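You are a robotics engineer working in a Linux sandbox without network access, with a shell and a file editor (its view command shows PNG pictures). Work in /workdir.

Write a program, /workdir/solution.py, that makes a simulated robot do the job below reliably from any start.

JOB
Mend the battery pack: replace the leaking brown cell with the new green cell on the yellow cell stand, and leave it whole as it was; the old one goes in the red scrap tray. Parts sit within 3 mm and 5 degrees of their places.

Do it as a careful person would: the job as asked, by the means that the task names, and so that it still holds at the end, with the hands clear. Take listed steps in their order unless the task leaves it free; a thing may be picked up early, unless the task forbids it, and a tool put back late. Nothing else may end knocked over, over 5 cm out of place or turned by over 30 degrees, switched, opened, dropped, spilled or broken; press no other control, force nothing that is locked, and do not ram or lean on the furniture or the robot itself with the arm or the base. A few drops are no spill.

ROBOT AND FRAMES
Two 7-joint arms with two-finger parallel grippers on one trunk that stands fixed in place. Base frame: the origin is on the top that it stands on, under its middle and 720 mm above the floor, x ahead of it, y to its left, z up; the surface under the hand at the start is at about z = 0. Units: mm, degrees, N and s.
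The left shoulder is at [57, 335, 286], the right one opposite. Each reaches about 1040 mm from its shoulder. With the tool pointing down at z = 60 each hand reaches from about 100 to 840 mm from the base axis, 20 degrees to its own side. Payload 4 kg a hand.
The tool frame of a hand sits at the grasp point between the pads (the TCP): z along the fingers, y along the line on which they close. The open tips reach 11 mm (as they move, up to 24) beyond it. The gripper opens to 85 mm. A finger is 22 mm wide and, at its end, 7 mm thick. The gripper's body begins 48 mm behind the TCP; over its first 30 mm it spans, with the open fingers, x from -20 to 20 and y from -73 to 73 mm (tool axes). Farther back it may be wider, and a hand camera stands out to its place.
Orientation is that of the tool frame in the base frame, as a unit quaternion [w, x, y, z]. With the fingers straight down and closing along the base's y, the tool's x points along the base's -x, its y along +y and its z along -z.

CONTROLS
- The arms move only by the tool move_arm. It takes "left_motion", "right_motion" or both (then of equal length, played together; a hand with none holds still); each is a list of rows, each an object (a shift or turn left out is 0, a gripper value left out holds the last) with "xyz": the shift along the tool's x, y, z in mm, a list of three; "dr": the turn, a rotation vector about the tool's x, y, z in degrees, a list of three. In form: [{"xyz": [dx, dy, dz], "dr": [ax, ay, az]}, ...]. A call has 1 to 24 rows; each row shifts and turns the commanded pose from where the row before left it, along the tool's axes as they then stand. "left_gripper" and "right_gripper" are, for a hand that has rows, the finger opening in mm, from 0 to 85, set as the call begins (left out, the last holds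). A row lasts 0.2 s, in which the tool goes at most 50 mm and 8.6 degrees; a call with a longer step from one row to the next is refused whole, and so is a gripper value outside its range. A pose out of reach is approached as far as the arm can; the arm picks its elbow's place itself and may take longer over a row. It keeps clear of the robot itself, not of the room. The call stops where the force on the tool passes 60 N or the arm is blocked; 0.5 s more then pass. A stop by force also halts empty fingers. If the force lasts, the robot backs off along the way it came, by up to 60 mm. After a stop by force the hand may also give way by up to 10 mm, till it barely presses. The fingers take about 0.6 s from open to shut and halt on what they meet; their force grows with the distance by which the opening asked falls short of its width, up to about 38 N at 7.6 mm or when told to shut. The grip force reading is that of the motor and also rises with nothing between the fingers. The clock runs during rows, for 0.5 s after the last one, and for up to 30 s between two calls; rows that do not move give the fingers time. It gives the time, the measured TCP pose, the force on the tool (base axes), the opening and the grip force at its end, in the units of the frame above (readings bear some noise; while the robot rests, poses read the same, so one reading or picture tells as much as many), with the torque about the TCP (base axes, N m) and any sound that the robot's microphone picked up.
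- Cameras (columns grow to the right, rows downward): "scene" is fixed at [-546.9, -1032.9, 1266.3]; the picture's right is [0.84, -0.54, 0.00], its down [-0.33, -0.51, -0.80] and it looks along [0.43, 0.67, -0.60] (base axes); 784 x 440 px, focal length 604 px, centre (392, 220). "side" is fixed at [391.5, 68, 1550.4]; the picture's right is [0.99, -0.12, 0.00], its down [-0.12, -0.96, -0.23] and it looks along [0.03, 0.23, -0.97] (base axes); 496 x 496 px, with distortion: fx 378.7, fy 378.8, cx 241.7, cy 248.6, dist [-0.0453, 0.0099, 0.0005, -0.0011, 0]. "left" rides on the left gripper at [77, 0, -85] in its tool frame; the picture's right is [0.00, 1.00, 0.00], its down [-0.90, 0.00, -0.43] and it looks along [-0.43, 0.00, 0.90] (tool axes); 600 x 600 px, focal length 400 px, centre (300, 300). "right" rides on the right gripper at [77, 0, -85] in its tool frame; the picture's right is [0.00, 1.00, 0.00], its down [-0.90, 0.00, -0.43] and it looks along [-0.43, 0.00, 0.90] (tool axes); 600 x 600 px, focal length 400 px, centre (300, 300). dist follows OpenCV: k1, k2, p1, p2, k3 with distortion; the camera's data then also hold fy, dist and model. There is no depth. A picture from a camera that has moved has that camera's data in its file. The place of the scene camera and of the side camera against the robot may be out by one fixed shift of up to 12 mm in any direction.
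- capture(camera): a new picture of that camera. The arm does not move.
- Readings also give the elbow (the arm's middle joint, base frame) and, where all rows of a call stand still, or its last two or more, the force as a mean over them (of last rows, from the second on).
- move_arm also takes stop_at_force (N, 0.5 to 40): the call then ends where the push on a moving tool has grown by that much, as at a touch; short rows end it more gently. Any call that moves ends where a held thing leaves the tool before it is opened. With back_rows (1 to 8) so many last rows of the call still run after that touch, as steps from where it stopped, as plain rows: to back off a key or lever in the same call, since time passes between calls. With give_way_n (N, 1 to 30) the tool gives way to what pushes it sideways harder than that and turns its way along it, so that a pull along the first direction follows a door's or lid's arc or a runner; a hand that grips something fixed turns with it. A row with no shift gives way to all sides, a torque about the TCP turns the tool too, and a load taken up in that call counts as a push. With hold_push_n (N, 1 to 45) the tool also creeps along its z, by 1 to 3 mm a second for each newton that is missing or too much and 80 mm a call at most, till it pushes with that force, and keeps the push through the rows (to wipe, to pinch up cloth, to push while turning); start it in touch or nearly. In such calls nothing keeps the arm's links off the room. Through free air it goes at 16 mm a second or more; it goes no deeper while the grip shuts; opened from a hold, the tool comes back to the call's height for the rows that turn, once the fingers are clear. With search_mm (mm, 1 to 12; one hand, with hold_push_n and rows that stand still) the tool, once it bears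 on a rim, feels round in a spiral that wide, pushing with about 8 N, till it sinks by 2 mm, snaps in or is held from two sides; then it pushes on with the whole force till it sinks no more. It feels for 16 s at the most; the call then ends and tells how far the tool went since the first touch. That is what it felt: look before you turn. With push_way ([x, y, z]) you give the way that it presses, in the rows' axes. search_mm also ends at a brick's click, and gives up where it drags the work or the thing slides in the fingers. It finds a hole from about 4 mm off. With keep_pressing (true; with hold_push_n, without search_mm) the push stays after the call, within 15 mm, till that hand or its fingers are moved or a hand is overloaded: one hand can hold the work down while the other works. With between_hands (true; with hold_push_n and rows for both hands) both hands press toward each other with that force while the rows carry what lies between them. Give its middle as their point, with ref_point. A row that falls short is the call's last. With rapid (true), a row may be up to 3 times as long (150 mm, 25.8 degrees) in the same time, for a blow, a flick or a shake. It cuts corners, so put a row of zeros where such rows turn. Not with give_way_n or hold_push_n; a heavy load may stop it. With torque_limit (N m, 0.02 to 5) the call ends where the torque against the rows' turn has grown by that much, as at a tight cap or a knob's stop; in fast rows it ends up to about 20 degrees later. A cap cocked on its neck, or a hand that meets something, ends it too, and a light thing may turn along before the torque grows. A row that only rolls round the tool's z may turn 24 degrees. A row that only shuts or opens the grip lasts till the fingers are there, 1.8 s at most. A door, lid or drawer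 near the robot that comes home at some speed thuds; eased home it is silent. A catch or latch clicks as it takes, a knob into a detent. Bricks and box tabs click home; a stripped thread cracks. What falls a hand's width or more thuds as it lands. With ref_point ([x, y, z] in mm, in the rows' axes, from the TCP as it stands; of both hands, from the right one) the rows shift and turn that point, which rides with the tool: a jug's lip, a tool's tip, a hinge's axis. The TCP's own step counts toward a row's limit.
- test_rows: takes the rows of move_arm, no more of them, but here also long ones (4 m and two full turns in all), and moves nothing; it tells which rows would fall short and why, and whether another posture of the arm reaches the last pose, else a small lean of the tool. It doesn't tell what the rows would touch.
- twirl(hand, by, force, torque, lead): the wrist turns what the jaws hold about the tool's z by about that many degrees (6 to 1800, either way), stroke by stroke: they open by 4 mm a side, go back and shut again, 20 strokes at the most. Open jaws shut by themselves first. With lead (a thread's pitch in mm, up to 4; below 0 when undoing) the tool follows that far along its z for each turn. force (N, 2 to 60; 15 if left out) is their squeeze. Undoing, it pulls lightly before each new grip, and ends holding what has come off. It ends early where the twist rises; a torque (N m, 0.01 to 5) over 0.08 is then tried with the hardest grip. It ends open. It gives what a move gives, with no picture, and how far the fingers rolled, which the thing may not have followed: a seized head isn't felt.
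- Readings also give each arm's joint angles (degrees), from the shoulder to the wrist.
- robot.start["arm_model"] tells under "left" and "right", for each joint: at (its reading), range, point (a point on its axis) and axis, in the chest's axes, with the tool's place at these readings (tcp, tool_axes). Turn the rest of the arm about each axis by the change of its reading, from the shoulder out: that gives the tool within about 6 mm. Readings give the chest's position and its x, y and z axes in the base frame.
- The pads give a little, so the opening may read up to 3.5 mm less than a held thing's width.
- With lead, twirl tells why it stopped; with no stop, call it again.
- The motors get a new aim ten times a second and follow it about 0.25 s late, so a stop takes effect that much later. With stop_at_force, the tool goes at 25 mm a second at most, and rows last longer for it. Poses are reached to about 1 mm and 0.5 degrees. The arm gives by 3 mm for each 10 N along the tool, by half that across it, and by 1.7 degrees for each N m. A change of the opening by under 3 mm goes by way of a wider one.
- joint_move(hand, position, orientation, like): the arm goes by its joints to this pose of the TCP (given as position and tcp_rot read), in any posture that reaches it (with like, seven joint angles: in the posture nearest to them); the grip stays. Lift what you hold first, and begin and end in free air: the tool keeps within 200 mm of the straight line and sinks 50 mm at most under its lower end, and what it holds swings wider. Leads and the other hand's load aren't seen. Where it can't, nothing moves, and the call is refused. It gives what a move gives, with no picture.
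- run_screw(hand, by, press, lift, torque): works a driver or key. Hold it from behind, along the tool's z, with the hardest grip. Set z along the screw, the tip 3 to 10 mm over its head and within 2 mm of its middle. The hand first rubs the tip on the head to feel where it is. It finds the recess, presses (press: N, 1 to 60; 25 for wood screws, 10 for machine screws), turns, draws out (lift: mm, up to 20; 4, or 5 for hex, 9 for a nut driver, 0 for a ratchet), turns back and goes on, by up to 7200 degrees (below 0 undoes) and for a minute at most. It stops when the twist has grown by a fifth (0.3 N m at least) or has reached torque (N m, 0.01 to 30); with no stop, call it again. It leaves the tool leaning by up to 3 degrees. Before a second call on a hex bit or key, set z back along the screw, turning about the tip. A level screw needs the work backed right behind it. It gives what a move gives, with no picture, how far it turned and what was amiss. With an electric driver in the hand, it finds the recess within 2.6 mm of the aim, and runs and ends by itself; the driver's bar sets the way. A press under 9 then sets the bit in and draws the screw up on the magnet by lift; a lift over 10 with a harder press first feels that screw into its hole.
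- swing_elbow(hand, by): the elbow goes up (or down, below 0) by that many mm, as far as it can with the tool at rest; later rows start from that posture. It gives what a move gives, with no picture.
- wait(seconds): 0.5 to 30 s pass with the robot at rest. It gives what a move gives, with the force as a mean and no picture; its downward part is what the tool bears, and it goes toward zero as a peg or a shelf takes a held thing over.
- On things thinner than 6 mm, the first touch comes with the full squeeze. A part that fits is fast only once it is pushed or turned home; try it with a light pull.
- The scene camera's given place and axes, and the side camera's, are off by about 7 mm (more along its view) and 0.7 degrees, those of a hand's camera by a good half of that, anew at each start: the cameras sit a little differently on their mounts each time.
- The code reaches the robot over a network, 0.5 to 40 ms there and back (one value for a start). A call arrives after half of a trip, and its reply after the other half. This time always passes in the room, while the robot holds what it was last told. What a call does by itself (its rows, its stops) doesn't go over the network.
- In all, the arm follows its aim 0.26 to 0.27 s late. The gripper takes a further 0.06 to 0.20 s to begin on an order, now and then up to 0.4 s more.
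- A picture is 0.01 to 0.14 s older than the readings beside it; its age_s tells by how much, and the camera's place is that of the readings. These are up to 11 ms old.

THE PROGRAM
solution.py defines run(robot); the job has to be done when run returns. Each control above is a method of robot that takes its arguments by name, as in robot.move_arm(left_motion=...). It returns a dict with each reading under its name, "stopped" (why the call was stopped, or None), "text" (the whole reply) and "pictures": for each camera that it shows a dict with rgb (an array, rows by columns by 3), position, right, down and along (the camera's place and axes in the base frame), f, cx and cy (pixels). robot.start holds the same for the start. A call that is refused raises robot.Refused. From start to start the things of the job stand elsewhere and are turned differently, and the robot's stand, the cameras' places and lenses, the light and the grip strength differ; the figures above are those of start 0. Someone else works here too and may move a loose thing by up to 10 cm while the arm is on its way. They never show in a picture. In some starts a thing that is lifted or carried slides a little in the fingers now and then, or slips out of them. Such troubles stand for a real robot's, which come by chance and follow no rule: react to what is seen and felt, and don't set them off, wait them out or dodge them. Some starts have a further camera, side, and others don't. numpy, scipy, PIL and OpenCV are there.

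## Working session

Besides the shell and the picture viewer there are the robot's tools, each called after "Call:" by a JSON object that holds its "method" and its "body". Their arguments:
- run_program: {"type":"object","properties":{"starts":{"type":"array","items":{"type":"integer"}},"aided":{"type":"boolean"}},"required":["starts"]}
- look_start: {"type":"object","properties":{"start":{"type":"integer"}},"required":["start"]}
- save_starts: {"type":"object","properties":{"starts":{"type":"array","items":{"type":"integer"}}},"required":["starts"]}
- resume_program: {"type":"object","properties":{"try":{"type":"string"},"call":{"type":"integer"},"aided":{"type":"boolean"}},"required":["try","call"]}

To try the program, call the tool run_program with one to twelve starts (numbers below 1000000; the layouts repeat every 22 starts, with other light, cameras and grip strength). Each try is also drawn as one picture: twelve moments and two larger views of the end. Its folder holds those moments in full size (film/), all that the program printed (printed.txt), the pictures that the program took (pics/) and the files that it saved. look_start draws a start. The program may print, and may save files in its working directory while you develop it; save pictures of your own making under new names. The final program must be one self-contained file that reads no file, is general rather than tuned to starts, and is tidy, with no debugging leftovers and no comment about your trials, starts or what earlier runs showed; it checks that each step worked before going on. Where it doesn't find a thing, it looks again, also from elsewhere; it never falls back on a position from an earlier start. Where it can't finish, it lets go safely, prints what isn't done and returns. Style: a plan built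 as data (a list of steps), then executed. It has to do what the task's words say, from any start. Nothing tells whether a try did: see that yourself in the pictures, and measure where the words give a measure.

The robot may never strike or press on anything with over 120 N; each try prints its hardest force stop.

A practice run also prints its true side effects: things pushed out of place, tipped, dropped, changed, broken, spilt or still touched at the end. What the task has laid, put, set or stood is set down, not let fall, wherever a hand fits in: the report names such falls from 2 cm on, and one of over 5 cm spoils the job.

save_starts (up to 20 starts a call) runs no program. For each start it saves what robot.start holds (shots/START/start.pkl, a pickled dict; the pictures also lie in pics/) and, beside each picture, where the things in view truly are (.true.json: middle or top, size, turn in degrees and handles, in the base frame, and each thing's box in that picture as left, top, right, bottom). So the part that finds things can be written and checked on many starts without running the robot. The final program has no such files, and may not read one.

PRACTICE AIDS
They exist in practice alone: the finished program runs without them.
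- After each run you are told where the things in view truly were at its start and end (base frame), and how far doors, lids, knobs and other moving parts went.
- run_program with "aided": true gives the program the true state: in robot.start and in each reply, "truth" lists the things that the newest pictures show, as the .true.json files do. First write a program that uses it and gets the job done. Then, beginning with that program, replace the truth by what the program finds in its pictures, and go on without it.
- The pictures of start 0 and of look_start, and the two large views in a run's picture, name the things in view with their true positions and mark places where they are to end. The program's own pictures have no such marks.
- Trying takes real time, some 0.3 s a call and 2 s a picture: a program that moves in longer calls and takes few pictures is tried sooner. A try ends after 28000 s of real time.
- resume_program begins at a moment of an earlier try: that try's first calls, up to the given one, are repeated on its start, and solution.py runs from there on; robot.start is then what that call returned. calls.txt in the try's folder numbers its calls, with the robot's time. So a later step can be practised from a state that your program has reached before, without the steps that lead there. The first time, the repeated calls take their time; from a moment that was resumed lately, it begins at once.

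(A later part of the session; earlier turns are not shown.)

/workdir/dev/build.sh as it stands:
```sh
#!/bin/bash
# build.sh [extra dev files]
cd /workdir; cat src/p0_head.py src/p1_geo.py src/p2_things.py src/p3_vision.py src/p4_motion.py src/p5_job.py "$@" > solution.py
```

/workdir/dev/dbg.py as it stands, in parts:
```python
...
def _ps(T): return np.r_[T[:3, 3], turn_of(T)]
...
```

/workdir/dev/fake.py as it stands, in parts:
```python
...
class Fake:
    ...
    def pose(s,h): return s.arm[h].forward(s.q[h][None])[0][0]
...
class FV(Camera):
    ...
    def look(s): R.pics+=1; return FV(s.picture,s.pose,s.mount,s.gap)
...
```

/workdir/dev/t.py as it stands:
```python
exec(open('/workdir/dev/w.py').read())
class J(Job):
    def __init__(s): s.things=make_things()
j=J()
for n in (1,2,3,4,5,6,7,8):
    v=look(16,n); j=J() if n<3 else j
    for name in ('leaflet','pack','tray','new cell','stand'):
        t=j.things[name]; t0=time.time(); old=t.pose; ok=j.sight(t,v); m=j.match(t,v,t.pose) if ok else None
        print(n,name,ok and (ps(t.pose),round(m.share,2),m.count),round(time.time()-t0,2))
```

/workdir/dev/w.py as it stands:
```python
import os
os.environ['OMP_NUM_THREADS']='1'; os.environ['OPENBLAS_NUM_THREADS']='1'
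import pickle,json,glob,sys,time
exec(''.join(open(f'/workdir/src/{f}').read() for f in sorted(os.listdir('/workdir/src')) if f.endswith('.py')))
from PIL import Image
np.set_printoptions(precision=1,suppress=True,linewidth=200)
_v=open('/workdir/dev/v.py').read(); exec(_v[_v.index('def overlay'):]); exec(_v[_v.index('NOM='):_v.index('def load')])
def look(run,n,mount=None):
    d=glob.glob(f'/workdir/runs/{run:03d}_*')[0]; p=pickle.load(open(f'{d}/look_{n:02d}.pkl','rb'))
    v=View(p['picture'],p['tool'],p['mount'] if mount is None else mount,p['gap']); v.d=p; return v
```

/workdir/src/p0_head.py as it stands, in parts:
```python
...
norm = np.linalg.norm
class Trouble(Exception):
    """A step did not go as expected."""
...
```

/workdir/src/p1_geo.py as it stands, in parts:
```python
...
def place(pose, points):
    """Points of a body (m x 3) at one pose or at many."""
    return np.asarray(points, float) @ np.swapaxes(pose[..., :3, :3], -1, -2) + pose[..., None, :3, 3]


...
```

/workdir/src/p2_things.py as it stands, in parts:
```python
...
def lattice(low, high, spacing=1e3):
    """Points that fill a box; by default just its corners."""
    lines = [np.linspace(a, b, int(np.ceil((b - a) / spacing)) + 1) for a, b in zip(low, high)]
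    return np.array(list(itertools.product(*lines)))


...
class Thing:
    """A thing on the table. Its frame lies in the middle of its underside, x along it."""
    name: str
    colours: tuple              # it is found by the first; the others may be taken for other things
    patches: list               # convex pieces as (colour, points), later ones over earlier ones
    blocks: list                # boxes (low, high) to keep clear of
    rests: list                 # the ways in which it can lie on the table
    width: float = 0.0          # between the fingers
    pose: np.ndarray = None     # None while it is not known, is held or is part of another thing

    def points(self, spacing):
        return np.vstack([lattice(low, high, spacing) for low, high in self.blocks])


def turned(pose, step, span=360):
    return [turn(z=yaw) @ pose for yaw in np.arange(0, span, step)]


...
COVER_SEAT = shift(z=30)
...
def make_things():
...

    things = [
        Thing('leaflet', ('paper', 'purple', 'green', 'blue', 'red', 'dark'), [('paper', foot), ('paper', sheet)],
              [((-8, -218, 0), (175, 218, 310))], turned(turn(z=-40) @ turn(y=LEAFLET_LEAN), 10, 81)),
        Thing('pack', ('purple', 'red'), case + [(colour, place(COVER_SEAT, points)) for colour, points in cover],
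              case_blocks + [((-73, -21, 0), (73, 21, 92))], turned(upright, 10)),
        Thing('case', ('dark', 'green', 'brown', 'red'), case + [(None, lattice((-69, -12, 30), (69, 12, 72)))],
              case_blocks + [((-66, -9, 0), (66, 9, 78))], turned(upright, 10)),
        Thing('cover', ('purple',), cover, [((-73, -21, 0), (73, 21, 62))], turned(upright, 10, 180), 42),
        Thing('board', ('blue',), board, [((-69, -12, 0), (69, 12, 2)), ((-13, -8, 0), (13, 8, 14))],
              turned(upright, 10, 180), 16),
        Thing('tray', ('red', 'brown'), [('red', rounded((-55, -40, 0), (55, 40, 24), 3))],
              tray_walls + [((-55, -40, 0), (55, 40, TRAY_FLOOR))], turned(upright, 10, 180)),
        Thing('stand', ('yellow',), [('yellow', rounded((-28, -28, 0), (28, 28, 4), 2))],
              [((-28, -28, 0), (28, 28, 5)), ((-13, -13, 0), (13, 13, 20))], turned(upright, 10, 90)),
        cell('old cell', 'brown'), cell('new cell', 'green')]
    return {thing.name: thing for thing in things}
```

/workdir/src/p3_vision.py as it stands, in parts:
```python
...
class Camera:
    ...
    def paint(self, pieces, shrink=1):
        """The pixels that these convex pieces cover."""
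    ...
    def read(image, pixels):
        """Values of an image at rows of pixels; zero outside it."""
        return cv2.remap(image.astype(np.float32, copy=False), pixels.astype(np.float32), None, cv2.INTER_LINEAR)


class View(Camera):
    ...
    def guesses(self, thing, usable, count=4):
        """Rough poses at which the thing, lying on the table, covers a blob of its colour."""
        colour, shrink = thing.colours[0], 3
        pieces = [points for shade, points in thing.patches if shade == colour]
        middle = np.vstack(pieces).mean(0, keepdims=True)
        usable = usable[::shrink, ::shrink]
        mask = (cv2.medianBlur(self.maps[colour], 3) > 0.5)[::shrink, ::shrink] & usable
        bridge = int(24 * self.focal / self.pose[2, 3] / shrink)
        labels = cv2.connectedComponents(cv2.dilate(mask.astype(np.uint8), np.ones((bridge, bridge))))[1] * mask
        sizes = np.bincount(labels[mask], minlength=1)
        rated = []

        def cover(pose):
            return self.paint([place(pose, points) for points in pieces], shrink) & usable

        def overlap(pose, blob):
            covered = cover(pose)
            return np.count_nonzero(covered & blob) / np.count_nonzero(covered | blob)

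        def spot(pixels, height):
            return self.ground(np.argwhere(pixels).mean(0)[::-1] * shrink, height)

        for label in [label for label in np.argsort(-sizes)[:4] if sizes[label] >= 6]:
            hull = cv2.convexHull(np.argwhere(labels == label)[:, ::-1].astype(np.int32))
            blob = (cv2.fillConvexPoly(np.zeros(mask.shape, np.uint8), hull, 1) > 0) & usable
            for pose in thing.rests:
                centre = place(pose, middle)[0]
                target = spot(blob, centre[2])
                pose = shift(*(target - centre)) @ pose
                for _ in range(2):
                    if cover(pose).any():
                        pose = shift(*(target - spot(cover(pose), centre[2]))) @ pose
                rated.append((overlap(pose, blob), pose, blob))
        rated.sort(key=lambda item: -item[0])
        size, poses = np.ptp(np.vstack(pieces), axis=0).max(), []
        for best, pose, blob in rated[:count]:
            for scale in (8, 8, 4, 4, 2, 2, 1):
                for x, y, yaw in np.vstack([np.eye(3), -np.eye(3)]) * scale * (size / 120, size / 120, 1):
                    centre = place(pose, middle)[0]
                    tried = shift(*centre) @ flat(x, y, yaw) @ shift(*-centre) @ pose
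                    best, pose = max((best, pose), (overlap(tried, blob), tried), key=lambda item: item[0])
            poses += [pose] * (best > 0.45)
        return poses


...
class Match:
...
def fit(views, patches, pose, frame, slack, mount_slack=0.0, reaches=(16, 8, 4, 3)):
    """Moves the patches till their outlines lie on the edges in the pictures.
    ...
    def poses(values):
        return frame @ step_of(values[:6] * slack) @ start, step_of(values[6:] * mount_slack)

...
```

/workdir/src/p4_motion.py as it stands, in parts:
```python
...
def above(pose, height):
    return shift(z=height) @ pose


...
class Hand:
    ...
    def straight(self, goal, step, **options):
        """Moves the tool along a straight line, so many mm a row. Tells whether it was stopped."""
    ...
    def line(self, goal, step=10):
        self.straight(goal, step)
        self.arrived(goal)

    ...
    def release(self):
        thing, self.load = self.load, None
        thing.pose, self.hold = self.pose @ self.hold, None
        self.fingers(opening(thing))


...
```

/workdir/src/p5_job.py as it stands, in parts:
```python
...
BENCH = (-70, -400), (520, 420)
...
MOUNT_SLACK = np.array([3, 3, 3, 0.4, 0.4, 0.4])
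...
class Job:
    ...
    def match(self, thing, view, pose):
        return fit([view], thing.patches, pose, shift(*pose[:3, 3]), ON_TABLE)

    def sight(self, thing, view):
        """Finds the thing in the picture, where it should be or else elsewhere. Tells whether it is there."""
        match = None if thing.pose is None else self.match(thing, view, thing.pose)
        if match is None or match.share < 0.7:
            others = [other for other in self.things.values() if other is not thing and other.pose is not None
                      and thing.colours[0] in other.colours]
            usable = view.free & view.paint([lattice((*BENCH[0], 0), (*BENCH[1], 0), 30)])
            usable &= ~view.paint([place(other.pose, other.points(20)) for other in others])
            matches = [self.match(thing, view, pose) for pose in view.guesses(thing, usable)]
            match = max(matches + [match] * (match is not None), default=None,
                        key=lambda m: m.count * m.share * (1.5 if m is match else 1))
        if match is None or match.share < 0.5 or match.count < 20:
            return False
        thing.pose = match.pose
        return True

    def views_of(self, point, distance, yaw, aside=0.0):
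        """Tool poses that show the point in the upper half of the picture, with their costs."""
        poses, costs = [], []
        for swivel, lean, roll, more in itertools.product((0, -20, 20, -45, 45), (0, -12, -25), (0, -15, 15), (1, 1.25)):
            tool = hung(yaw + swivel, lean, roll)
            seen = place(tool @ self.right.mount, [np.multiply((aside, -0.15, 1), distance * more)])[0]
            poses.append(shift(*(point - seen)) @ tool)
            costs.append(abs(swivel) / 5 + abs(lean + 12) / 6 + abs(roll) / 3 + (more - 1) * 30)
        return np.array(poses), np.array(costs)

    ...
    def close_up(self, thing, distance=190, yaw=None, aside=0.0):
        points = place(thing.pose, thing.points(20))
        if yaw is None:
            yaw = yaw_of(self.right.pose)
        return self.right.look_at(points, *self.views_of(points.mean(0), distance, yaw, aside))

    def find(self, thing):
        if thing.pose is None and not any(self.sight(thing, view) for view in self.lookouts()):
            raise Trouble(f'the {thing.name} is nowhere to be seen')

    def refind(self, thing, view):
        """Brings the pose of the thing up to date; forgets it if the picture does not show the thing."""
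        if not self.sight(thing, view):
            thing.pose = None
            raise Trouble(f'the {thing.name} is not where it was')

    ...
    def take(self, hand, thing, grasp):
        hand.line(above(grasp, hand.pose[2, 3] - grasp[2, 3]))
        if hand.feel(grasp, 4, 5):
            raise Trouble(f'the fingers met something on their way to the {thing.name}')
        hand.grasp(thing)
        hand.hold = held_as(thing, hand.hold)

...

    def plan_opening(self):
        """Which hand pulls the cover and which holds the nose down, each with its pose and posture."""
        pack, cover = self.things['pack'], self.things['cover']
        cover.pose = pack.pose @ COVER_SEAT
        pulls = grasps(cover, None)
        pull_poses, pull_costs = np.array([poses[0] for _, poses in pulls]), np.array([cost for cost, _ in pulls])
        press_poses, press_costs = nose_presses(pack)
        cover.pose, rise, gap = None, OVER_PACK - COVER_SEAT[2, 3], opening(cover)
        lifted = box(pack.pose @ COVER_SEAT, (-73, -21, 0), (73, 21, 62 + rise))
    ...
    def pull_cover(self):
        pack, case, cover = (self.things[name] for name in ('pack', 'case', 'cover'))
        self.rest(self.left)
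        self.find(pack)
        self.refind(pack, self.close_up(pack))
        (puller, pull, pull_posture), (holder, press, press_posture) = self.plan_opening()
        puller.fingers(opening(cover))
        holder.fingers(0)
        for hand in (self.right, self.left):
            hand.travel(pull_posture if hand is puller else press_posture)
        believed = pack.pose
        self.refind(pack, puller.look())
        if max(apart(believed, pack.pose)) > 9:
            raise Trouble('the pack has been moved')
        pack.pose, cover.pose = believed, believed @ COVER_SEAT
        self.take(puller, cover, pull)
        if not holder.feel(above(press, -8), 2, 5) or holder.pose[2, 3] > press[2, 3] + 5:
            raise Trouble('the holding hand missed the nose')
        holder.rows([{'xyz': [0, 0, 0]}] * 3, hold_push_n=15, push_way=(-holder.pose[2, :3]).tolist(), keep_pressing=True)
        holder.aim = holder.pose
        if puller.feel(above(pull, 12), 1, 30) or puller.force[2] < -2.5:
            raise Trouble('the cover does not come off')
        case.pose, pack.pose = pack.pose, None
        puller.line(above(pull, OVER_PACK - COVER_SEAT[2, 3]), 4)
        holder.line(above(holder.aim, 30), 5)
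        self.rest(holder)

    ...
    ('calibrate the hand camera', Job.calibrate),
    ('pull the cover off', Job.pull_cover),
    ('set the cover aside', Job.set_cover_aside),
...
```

```bash
cd /workdir; python - <<'E'
f='src/p3_vision.py'; s=open(f).read()
s=s.replace("            poses += [pose] * (best > 0.45)\n","            if best > 0.45:\n                poses.append(pose)\n"); open(f,'w').write(s)
E
python dev/t.py
```

```text
1 leaflet (array([294.9, 165.8,   0. ,   0.9,  28.8,  -3.5]), np.float64(0.94), np.int64(205)) 0.15
1 pack (array([ 149.7,   64.3,    0. ,   -0. ,   -0. , -106.6]), np.float64(0.95), np.int64(228)) 0.2
1 tray (array([  53.6, -171.3,   -0. ,    0. ,    0. ,   89.6]), np.float64(1.0), np.int64(120)) 0.09
1 new cell False 0.03
1 stand (array([ 174.4, -126.5,    0. ,    0. ,    0. ,   89.8]), np.float64(1.0), np.int64(60)) 0.08
2 leaflet (array([295.4, 166.5,   0. ,   0.9,  28.8,  -3.4]), np.float64(0.91), np.int64(160)) 0.15
2 pack (array([ 149.6,   64.5,    0. ,   -0. ,   -0. , -106.4]), np.float64(0.87), np.int64(236)) 0.2
2 tray (array([  54.1, -170.8,    0. ,    0. ,    0. ,   89.6]), np.float64(0.99), np.int64(128)) 0.09
2 new cell (array([243.5,  40.7,   0. ,   0. ,   0. ,   2.4]), np.float64(0.62), np.int64(30)) 0.08
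2 stand (array([ 175. , -125.5,    0. ,    0. ,    0. ,    0.3]), np.float64(1.0), np.int64(62)) 0.08
3 leaflet (array([297.2, 162.2,   0. ,   0.9,  28.8,  -3.5]), np.float64(0.98), np.int64(109)) 0.04
3 pack (array([ 149.7,   63. ,    0. ,   -0. ,   -0. , -106.4]), np.float64(0.8), np.int64(309)) 0.08
3 tray False 0.02
3 new cell (array([243.4,  39.5,   0. ,   0. ,   0. ,   3.6]), np.float64(1.0), np.int64(34)) 0.03
3 stand False 0.01
4 leaflet (array([298. , 166.4,   0. ,   0.9,  28.8,  -3.5]), np.float64(0.91), np.int64(84)) 0.04
4 pack (array([ 150.1,   65.2,    0. ,   -0. ,   -0. , -106.4]), np.float64(0.76), np.int64(334)) 0.08
4 tray (array([  55.5, -169.4,    0. ,    0. ,    0. ,   90.3]), np.float64(0.74), np.int64(99)) 0.03
4 new cell (array([244.2,  41.7,   0. ,   0. ,   0. ,  -2.5]), np.float64(0.78), np.int64(61)) 0.03
4 stand (array([ 175.9, -125.4,    0. ,    0. ,    0. ,   -0.2]), np.float64(0.99), np.int64(89)) 0.03
5 leaflet False 0.02
5 pack (array([156.8,  67. ,   0. ,   0. ,   0. ,  73.7]), np.float64(0.71), np.int64(148)) 0.27
5 tray (array([  62. , -167.7,    0. ,    0. ,    0. ,   90. ]), np.float64(0.96), np.int64(67)) 0.03
5 new cell (array([252.2,  43.9,   0. ,   0. ,   0. , -20.7]), np.float64(0.97), np.int64(146)) 0.03
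5 stand (array([ 183. , -122.8,    0. ,    0. ,    0. ,    0.2]), np.float64(0.61), np.int64(36)) 0.1
6 leaflet False 0.02
6 pack (array([ 158.4,   66. ,    0. ,   -0. ,   -0. , -106.4]), np.float64(0.95), np.int64(340)) 0.26
6 tray False 0.01
6 new cell (array([252.9,  41.1,   0. ,   0. ,   0. , -29.8]), np.float64(0.98), np.int64(112)) 0.03
6 stand False 0.01
7 leaflet (array([304.8, 166.8,   0. ,   0.9,  28.8,  -3.5]), np.float64(0.79), np.int64(26)) 0.04
7 pack (array([ 158.7,   66. ,    0. ,   -0. ,   -0. , -106.6]), np.float64(0.93), np.int64(404)) 0.08
7 tray (array([  62.3, -168.6,    0. ,    0. ,    0. ,   90. ]), np.float64(0.72), np.int64(77)) 0.03
7 new cell (array([253.1,  43. ,   0. ,   0. ,   0. , -37.8]), np.float64(0.89), np.int64(89)) 0.03
7 stand (array([ 183.6, -125. ,    0. ,    0. ,    0. ,   -0.2]), np.float64(0.98), np.int64(106)) 0.03
8 leaflet False 0.02
8 pack (array([ 154.3,   64.7,    0. ,   -0. ,   -0. , -106.3]), np.float64(0.97), np.int64(311)) 0.08
8 tray (array([  60.2, -170.4,    0. ,    0. ,    0. ,   90.4]), np.float64(0.91), np.int64(21)) 0.03
8 new cell (array([248.1,  41.3,   0. ,   0. ,   0. , -49.6]), np.float64(0.95), np.int64(84)) 0.03
8 stand (array([ 179.8, -124.8,    0. ,    0. ,    0. ,   -0. ]), np.float64(0.95), np.int64(39)) 0.03
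```

```bash
cd /workdir; cat > dev/ed.py <<'E'
def sub(f,a,b):
    f='/workdir/'+f; s=open(f).read(); assert s.count(a)==1,(f,a,s.count(a)); open(f,'w').write(s.replace(a,b))
def between(f,a,b,new):
    f='/workdir/'+f; s=open(f).read(); assert s.count(a)==1,(f,a,s.count(a)); i=s.index(a); j=s.index(b,i) if b else len(s); open(f,'w').write(s[:i]+new+s[j:])
P1,P2,P3,P4,P5='src/p1_geo.py','src/p2_things.py','src/p3_vision.py','src/p4_motion.py','src/p5_job.py'
E
python - <<'E'
exec(open('/workdir/dev/ed.py').read())
sub(P3,"""        colour, shrink = thing.colours[0], 3
        pieces = [points for shade, points in thing.patches if shade == colour]
        middle = np.vstack(pieces).mean(0, keepdims=True)
""","""        colour = thing.colours[0]
        pieces = [points for shade, points in thing.patches if shade == colour]
        middle, size = np.vstack(pieces).mean(0, keepdims=True), np.ptp(np.vstack(pieces), axis=0).max()
        shrink = int(np.clip(size * self.focal / self.pose[2, 3] / 30, 1, 4))
""")
sub(P3,"size, poses = np.ptp(np.vstack(pieces), axis=0).max(), []","poses = []")
sub(P3,"sizes[label] >= 6]","sizes[label] * shrink ** 2 >= 40]")
sub(P2,"turned(upright, 10, 180), 42)","turned(upright, 10), 42)")
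sub(P2,"turned(upright, 10, 180), 16)","turned(upright, 10), 16)")
sub(P2,"""is part of another thing
""","""is part of another thing
    heading: np.ndarray = None  # the way its x pointed when it was last seen or let go
""")
between(P5,"    def sight(self, thing, view):","    def views_of(",'''    def sight(self, thing, view):
        """Finds the thing in the picture, where it should be or else elsewhere. Tells whether it is there."""
        def merit(match):
            kept = thing.heading is not None and thing.heading @ match.pose[:3, 0] > 0
            return match.count * match.share * (1.3 if kept else 1)

        matches = [] if thing.pose is None else [self.match(thing, view, thing.pose)]
        if not matches or matches[0].share < 0.8:
            others = [other for other in self.things.values() if other is not thing and other.pose is not None
                      and thing.colours[0] in other.colours]
            usable = view.free & view.paint([lattice((*BENCH[0], 0), (*BENCH[1], 0), 30)])
            usable &= ~view.paint([place(other.pose, other.points(20)) for other in others])
            matches += [self.match(thing, view, pose) for pose in view.guesses(thing, usable)]
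        matches = [match for match in matches if match.share > 0.5 and match.count >= 20]
        if matches:
            thing.pose = max(matches, key=merit).pose
            thing.heading = thing.pose[:3, 0]
        return bool(matches)

''')
sub(P4,"""        thing.pose, self.hold = self.pose @ self.hold, None
""","""        thing.pose, self.hold = self.pose @ self.hold, None
        thing.heading = thing.pose[:3, 0]
""")
sub(P5,"""    def plan_opening(self):""","""    def inspect_new_cell(self):
        cell = self.things['new cell']
        self.find(cell)
        self.refind(cell, self.close_up(cell))

    def plan_opening(self):""")
sub(P5,"""    ('pull the cover off',""","""    ('look at the new cell', Job.inspect_new_cell),
    ('pull the cover off',""")
E
python dev/t.py | egrep "pack|cell"; dev/build.sh dev/dbg.py
```

```text
1 pack (array([ 149.7,   64.3,    0. ,   -0. ,   -0. , -106.6]), np.float64(0.95), np.int64(228)) 0.2
1 new cell False 0.07
2 pack (array([ 149.6,   64.5,    0. ,   -0. ,   -0. , -106.4]), np.float64(0.87), np.int64(236)) 0.19
2 new cell (array([243.4,  40.8,   0. ,   0. ,   0. ,   8.3]), np.float64(0.62), np.int64(30)) 0.13
3 pack (array([ 149.7,   63. ,    0. ,   -0. ,   -0. , -106.4]), np.float64(0.8), np.int64(309)) 0.26
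3 new cell (array([243.5,  39.6,   0. ,   0. ,   0. ,   8. ]), np.float64(1.0), np.int64(33)) 0.03
4 pack (array([ 150.1,   65.2,    0. ,   -0. ,   -0. , -106.4]), np.float64(0.76), np.int64(334)) 0.27
4 new cell (array([244.2,  41.7,   0. ,   0. ,   0. ,  11.7]), np.float64(0.79), np.int64(62)) 0.11
5 pack (array([ 156.7,   67. ,    0. ,   -0. ,   -0. , -106.3]), np.float64(0.69), np.int64(141)) 0.26
5 new cell (array([252.2,  43.8,   0. ,   0. ,   0. , -10.2]), np.float64(0.97), np.int64(146)) 0.03
6 pack (array([ 158.5,   66. ,    0. ,   -0. ,   -0. , -106.4]), np.float64(0.95), np.int64(340)) 0.08
6 new cell (array([252.9,  41.1,   0. ,   0. ,   0. , -19.3]), np.float64(0.96), np.int64(110)) 0.03
7 pack (array([ 158.7,   66. ,    0. ,   -0. ,   -0. , -106.6]), np.float64(0.93), np.int64(404)) 0.08
7 new cell (array([253.1,  42.9,   0. ,   0. ,   0. , -24.7]), np.float64(0.89), np.int64(89)) 0.03
8 pack (array([ 154.3,   64.7,    0. ,   -0. ,   -0. , -106.3]), np.float64(0.97), np.int64(311)) 0.08
8 new cell (array([248.1,  41.3,   0. ,   0. ,   0. , -37.8]), np.float64(0.96), np.int64(85)) 0.03
```

Call:
{"method": "run_program", "body": {"starts": [0], "aided": true}}

```text
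start 0: the program ran to its end; ended at 199 s after 94 calls; force stops 0; side effects: bp cover is still touched; picture: runs/017_start0/film.png
truly, at the start (base frame, mm): battery pack case middle [150.0, 48.0, 39.0], turned -106.0 degrees; green cell middle [248.0, 41.0, 33.0], turned -26.0 degrees; pack cover middle [155.0, 65.0, 61.0], turned -106.0 degrees; red scrap tray top [60.0, -170.0, 3.0], turned -90.0 degrees; leaflet middle [393.0, 160.0, 133.0], turned -93.0 degrees; yellow cell stand middle [180.0, -125.0, 10.0], turned -90.0 degrees
truly, at the end (base frame, mm): battery pack case middle [149.0, 48.0, 39.0], turned -106.0 degrees; green cell middle [248.0, 41.0, 33.0], turned -26.0 degrees; green cell middle [141.0, 21.0, 37.0], turned -106.0 degrees; blue contact board middle [154.0, 65.0, 76.0], turned -106.0 degrees; pack cover middle [154.0, 63.0, 175.0], turned -106.0 degrees; red scrap tray top [60.0, -170.0, 3.0], turned -90.0 degrees; yellow cell stand middle [180.0, -125.0, 10.0], turned -90.0 degrees; red scrap tray middle [60.0, -170.0, 12.0], turned -90.0 degrees; leaflet middle [393.0, 160.0, 133.0], turned -93.0 degrees; spares drawer middle [56.0, 120.0, -164.0], slid to 0.0 (shut 0.0, open 280.0); blackened fuse middle [150.0, -400.0, 3.0], turned 100.0 degrees
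truly, parts that move: spares drawer slides from 0 (shut) to 280 (open) mm: 0 at the start, 0 to 0 on the way, 0 at the end; tool drawer slides from 0 (shut) to 280 (open) mm: 0 at the start, 0 to 0 on the way, 0 at the end
== raise the hands t0
== find the things on the bench t9
  #1 leaflet 0.96 n207 [393.4 159.9 130.8] err [ 0.4 -0.1 -2.2] yaw -3.5/-93.0 tilt 28.8/0
  #1 pack 0.95 n229 [149.3  64.2  61. ] err [-5.7 -0.8 -0. ] yaw -106.5/-106.0 tilt 0.0/0
  #1 tray 1.00 n120 [  52.9 -171.8    3. ] err [-7.1 -1.8  0. ] yaw 89.8/-90.0 tilt 0.0/None
  #1 new cell 0.59 n22 [243.   40.5  32.5] err [-5.  -0.5 -0.5] yaw 13.1/-26.0 tilt 0.0/0
  #1 stand 1.00 n60 [ 174.2 -126.6   10. ] err [-5.8 -1.6 -0. ] yaw -0.1/-90.0 tilt 0.0/0
== calibrate the hand camera t15
  #3 pack 0.85 n299 [150.7  65.7  61. ] err [-4.3  0.7 -0. ] yaw -106.9/-106.0 tilt 0.0/0
  #4 pack 0.91 n397 [150.9  65.5  61. ] err [-4.1  0.5 -0. ] yaw -106.4/-106.0 tilt 0.0/0
  #5 pack 0.52 n133 [153.8  67.5  61. ] err [-1.2  2.5 -0. ] yaw -106.3/-106.0 tilt 0.0/0
  #6 pack 0.90 n294 [159.   65.8  61. ] err [ 4.   0.8 -0. ] yaw -106.6/-106.0 tilt 0.0/0
  #7 pack 0.91 n398 [158.8  65.9  61. ] err [ 3.8  0.9 -0. ] yaw -106.6/-106.0 tilt 0.0/0
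  mount [0.53, 3.07, 2.86, -0.18, -0.08, -0.21] [154.7  64.6  61. ] err [-0.3 -0.4 -0. ] yaw -106.3/-106.0 tilt 0.0/0
== look at the new cell t35
  #8 new cell 0.99 n88 [248.3  41.4  32.5] err [ 0.3  0.4 -0.5] yaw 4.3/-26.0 tilt 0.0/0
== pull the cover off t37
  #9 pack 0.97 n314 [154.8  64.9  61. ] err [-0.2 -0.1 -0. ] yaw -106.2/-106.0 tilt 0.0/0
  #10 pack 0.59 n183 [152.5  61.4  61. ] err [-2.5 -3.6 -0. ] yaw 73.8/-106.0 tilt 0.0/0
pull the cover off: the pack has been moved
== pull the cover off t77
  #11 pack 0.92 n330 [155.   64.8  61. ] err [ 0.  -0.2 -0. ] yaw -106.2/-106.0 tilt 0.0/0
  #12 pack 0.56 n171 [152.5  61.4  61. ] err [-2.5 -3.6 -0. ] yaw 73.9/-106.0 tilt 0.0/0
pull the cover off: the pack has been moved
== pull the cover off t129
  #13 pack 0.92 n327 [154.8  64.2  61. ] err [-0.2 -0.8  0. ] yaw -106.3/-106.0 tilt 0.0/0
  #14 pack 0.55 n257 [152.5  61.   61. ] err [-2.5 -4.   0. ] yaw -106.6/-106.0 tilt 0.0/0
   grasp left cover gap 41.8 tcp [154.4  64.3  86.1] lean 0 F[ 0.4 -0.1  0. ]
   t179 right [136.2 -35.   46.5] F[ 0.6 -0.7  1.4] gap 0.1 touch
   t183 left [154.1  64.4  96.9] F[-0.5  0.1 -0.6] gap 41.8  heard: pop
pull the cover off: the right arm stopped 5 mm short
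Not done: pull the cover off; set the cover aside; set the contact board aside; find the leaking cell; put the leaking cell in the scrap tray; stand the new cell upright; fit the new cell; fit the contact board; fit the cover; take the hands away
```

```bash
cd /workdir; python - <<'E'
exec(open('/workdir/dev/ed.py').read())
between(P5,"        believed = pack.pose\n        self.refind(pack, puller.look())","        self.take(puller, cover, pull)","""        match = fit([puller.look()], pack.patches, pack.pose, pack.pose, 0, MOUNT_SLACK, (30, 16, 8, 4, 3))
        print('   left check', match.share, match.count, _ps(match.mount))
        if match.share < 0.6 or norm(match.mount[:3, 3]) > 9:
            raise Trouble('the pack has been moved')
        cover.pose = pack.pose @ COVER_SEAT
""")
sub(P5,"        holder.line(above(holder.aim, 30), 5)\n","        holder.straight(above(holder.aim, 35), 5)\n        holder.aim = holder.pose\n")
E
dev/build.sh dev/dbg.py
```

```text
(no output)
```

Call:
{"method": "run_program", "body": {"starts": [0], "aided": true}}

```text
start 0: the program ran to its end; ended at 297 s after 162 calls; force stops 0; side effects: none; picture: runs/018_start0/film.png
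truly, at the start (base frame, mm): battery pack case middle [150.0, 48.0, 39.0], turned -106.0 degrees; green cell middle [248.0, 41.0, 33.0], turned -26.0 degrees; pack cover middle [155.0, 65.0, 61.0], turned -106.0 degrees; red scrap tray top [60.0, -170.0, 3.0], turned -90.0 degrees; leaflet middle [393.0, 160.0, 133.0], turned -93.0 degrees; yellow cell stand middle [180.0, -125.0, 10.0], turned -90.0 degrees
truly, at the end (base frame, mm): battery pack case middle [149.0, 47.0, 39.0], turned -107.0 degrees; green cell middle [148.0, 41.0, 37.0], turned -19.0 degrees; pack cover middle [154.0, 64.0, 61.0], turned -107.0 degrees; leaking brown cell middle [50.0, -194.0, 12.0], turned -42.0 degrees; red scrap tray top [59.0, -172.0, 3.0], turned -90.0 degrees; alcohol bottle cap middle [280.0, -660.0, 117.0], turned 90.0 degrees; parts washing cup middle [320.0, -560.0, 25.0], turned 90.0 degrees; cleaning alcohol bottle middle [280.0, -660.0, 58.0], turned 90.0 degrees; dusting brush middle [148.0, -515.0, 4.0], turned 10.0 degrees; blackened fuse middle [150.0, -400.0, 3.0], turned 100.0 degrees
truly, parts that move: spares drawer slides from 0 (shut) to 280 (open) mm: 0 at the start, 0 to 0 on the way, 0 at the end; tool drawer slides from 0 (shut) to 280 (open) mm: 0 at the start, 0 to 0 on the way, 0 at the end
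 n281 [149.5  48.1  39. ] err [-0.5  0.1  0. ] yaw -106.5/-106.0 tilt 0.0/0
== put the leaking cell in the scrap tray t158
  #15 case 0.98 n252 [149.5  47.9  39. ] err [-0.5 -0.1  0. ] yaw -106.5/-106.0 tilt 0.0/0
   grasp right old cell gap 17.6 tcp [147.7  41.1  66.3] lean 13 F[-0.1 -0.   0.1]
  #16 held old cell 0.74 n69 d [-0.5 -0.   0.7  0.  -0.   0. ] [  47.9 -187.2   71.2] err [-1.1 -0.2  0.2] yaw -130.0/-130.0 tilt 62.0/62
   t184 right [  65.5 -167.9   41.2] F[-0.4 -0.7  0.3] gap 17.6 touch
== stand the new cell upright t187
== fit the new cell t187
  #17 new cell 0.98 n122 [248.   41.4  32.5] err [ 0.   0.4 -0.5] yaw -13.8/-26.0 tilt 0.0/0
   grasp right new cell gap 18.6 tcp [247.4  40.2  64.3] lean 0 F[0.1 0.1 0.2]
  #18 held new cell 0.87 n97 d [-0.1 -0.5  0.2 -0.4 -0.  -0. ] [195.   27.9 134.3] err [-0.  -0.1  0.3] yaw -106.5/-19.0 tilt 0.4/0
  #18 case 0.96 n137 [149.5  47.5  39. ] err [ 0.5 -0.5  0. ] yaw -106.6/-107.0 tilt 0.0/0
   t212 right [147.7  40.4  68.3] F[ 0.3 -0.4  1.4] gap 18.6 touch
== fit the contact board t214
  #19 board 0.99 n228 [154.8 224.8   7. ] err [ 0.8 -0.2  0. ] yaw 179.8/180.0 tilt 0.0/0
   grasp right board gap 16.1 tcp [153.7 224.7  28.1] lean 0 F[-0.2  0.2  0.2]
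  #20 held board 0.99 n168 d [-0.2 -0.  -0.2  0.  -0.4  0.1] [212.6  14.6 109. ] err [-0.4  0.6 -0. ] yaw -106.8/-107.0 tilt 0.4/0
  #20 case 0.95 n195 [149.   47.8  39. ] err [-0.   0.8  0. ] yaw -106.7/-106.0 tilt 0.0/0
   t240 right [154.6  64.1  97.6] F[-0.1  0.2  0.2] gap 16.1 touch
== fit the cover t243
  #21 cover 0.82 n148 [ 260. -184.   31.] err [1. 0. 0.] yaw -88.0/-88.0 tilt 0.0/0
  #22 cover 0.85 n203 [ 259.5 -183.9   31. ] err [0.5 0.1 0. ] yaw -88.0/-88.0 tilt 0.0/0
   grasp right cover gap 41.8 tcp [ 259.7 -180.9   57.6] lean 12 F[-0.1  0.1  0.3]
  #23 held cover 0.80 n152 d [-0.4 -0.   0.9 -0.1  0.   0.1] [240.4  38.1 131.8] err [ 0.4  0.1 -1.2] yaw -106.5/-107.0 tilt 0.4/0
  #23 case 0.97 n131 [149.9  47.7  39. ] err [ 0.9 -0.3  0. ] yaw -106.8/-107.0 tilt 0.0/0
   t272 right [155.6  67.8 128.7] F[ 0.5  0.1 -0.8] gap 41.8 touch
fit the cover: the cover stuck 40 mm above its seat
== fit the cover t276
  #24 held cover 0.80 n152 d [ 0. -0.  0. -0. -0.  0.] [241.3  38.6 132.3] err [-0.7  0.6 -0.7] yaw -106.7/-107.0 tilt 0.2/0
  #24 case 0.96 n128 [149.6  47.9  39. ] err [ 0.6 -0.1  0. ] yaw -106.7/-107.0 tilt 0.0/0
   t288 right [155.7  67.6  88. ] F[-1.2  0.4 -0.6] gap 41.8 touch heard: snap
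== take the hands away t290
The pack is mended.
```

View /workdir/runs/018_start0/film.png

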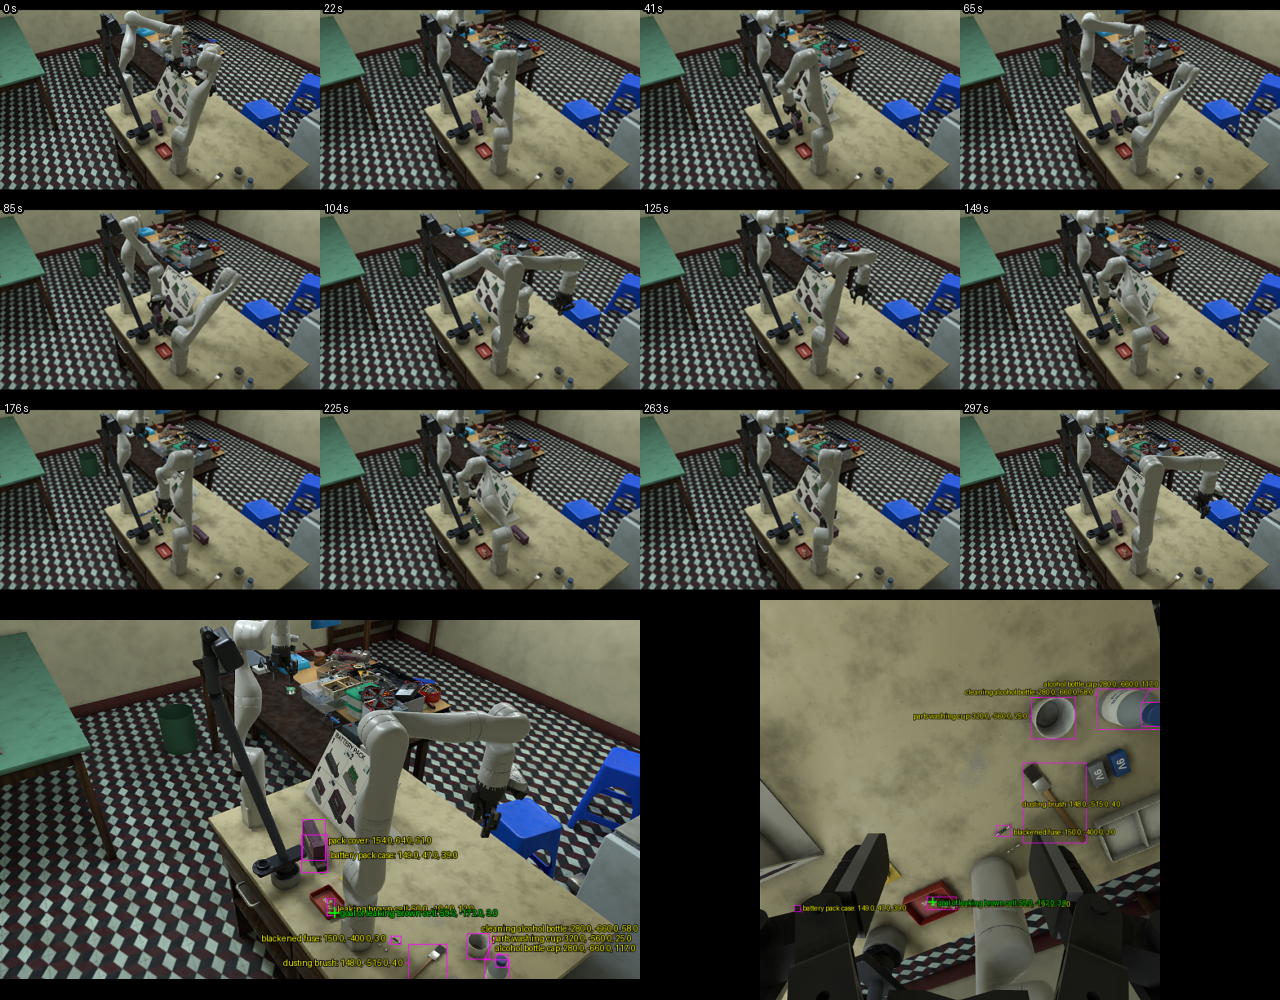

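```bash
cd /workdir; head -40 runs/018_start0/printed.txt; tail -30 runs/018_start0/calls.txt | cut -c1-250
```

```text
== raise the hands t0
== find the things on the bench t9
  #1 leaflet 0.94 n205 [394.  159.9 130.8] err [ 1.  -0.1 -2.2] yaw -3.5/-93.0 tilt 28.8/0
  #1 pack 0.95 n229 [149.8  64.3  61. ] err [-5.2 -0.7  0. ] yaw -106.4/-106.0 tilt 0.0/0
  #1 tray 1.00 n120 [  53.5 -171.5    3. ] err [-6.5 -1.5 -0. ] yaw 89.8/-90.0 tilt 0.0/None
  #1 new cell NOT SEEN
  #1 stand 0.98 n59 [ 174.8 -126.5   10. ] err [-5.2 -1.5  0. ] yaw -0.2/-90.0 tilt 0.0/0
  #2 new cell 0.60 n29 [244.   41.2  32.5] err [-4.   0.2 -0.5] yaw 2.6/-26.0 tilt 0.0/0
== calibrate the hand camera t16
  #3 pack 0.87 n304 [150.5  65.   61. ] err [-4.5 -0.   0. ] yaw -106.7/-106.0 tilt 0.0/0
  #4 pack 0.92 n401 [150.6  65.4  61. ] err [-4.4  0.4  0. ] yaw -106.4/-106.0 tilt 0.0/0
  #5 pack 0.74 n218 [153.8  67.6  61. ] err [-1.2  2.6  0. ] yaw -106.4/-106.0 tilt 0.0/0
  #6 pack 0.90 n295 [159.1  66.   61. ] err [4.1 1.  0. ] yaw -106.6/-106.0 tilt 0.0/0
  #7 pack 0.94 n408 [158.4  66.2  61. ] err [3.4 1.2 0. ] yaw -106.5/-106.0 tilt 0.0/0
  mount [0.02, 2.91, 3.01, -0.23, 0.08, -0.04] [154.7  64.7  61. ] err [-0.3 -0.3  0. ] yaw -106.4/-106.0 tilt 0.0/0
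== look at the new cell t36
  #8 new cell 1.00 n89 [248.4  41.2  32.5] err [ 0.4  0.2 -0.5] yaw -15.7/-26.0 tilt 0.0/0
== pull the cover off t38
  #9 pack 0.95 n306 [154.7  64.3  61. ] err [-0.3 -0.7  0. ] yaw -106.5/-106.0 tilt 0.0/0
   left check 0.7071583514099783 326 [ 0.1  4.3 -1.1  0.  -0.5 -0.2]
   grasp left cover gap 42.0 tcp [154.2  63.7  88. ] lean 0 F[-0.1  0.   0. ]
   t78 right [135.4 -36.1  46.4] F[-0.9  0.3  0.7] gap 0.1 touch
   t82 left [153.5  63.6  99.4] F[-0.5 -0.3 -0.1] gap 42.0  heard: pop
== set the cover aside t96
  #11 held cover 0.76 n146 d [ 1.9  0.8  2.7 -0.   0.1  0. ] [ 329.1 -201.9   72.8] err [-0.9 -1.9 -3.2] yaw -89.9/-90.0 tilt 0.1/0
   t107 left [ 330.5 -198.5   57.7] F[ 0.2 -1.4 -0.3] gap 42.0 touch
== set the contact board aside t121
  #12 case 0.98 n279 [149.1  48.1  39. ] err [0.1 0.1 0. ] yaw -106.3/-106.0 tilt 0.0/0
   grasp right board gap 16.1 tcp [153.8  65.3  98.1] lean 0 F[-0.1 -0.   0.2]
  #13 held board 0.99 n168 d [ 0.5 -0.4 -0.3  0.2 -0.5  0.2] [155.4 226.1  52.1] err [0.4 0.1 0.1] yaw 179.8/180.0 tilt 0.4/0
   t149 right [155.  224.7  28.9] F[-1.   0.1  0.3] gap 16.1 touch
== find the leaking cell t152
  #14 case 0.97 n281 [149.5  48.1  39. ] err [-0.5  0.1  0. ] yaw -106.5/-106.0 tilt 0.0/0
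== put the leaking cell in the scrap tray t158
  #15 case 0.98 n252 [149.5  47.9  39. ] err [-0.5 -0.1  0. ] yaw -106.5/-106.0 tilt 0.0/0
   grasp right old cell gap 17.6 tcp [147.7  41.1  66.3] lean 13 F[-0.1 -0.   0.1]
  #16 held old cell 0.74 n69 d [-0.5 -0.   0.7  0.  -0.   0. ] [  47.9 -187.2   71.2] err [-1.1 -0.2  0.2] yaw -130.0/-130.0 tilt 62.0/62
   t184 right [  65.5 -167.9   41.2] F[-0.4 -0.7  0.3] gap 17.6 touch
== stand the new cell upright t187
== fit the new cell t187
133 249.8 s joint_move
134 249.8 s capture
135 251.2 s move_arm
136 253.5 s joint_move
137 253.5 s capture
138 254.3 s move_arm
139 257.3 s move_arm
140 258.9 s move_arm
141 261.9 s move_arm
142 263.4 s joint_move
143 265.6 s joint_move
144 265.6 s capture
145 266.8 s joint_move
146 267.8 s joint_move
147 268.5 s move_arm
148 271.6 s move_arm
149 275.8 s move_arm
150 277.1 s joint_move
151 277.1 s capture
152 278.4 s joint_move
153 279.3 s joint_move
154 280.1 s move_arm
155 285.4 s move_arm
156 287.8 s move_arm
157 288.8 s move_arm
158 290.3 s move_arm
159 291.3 s joint_move
160 293.3 s joint_move
161 295.3 s joint_move
162 297.3 s joint_move
```

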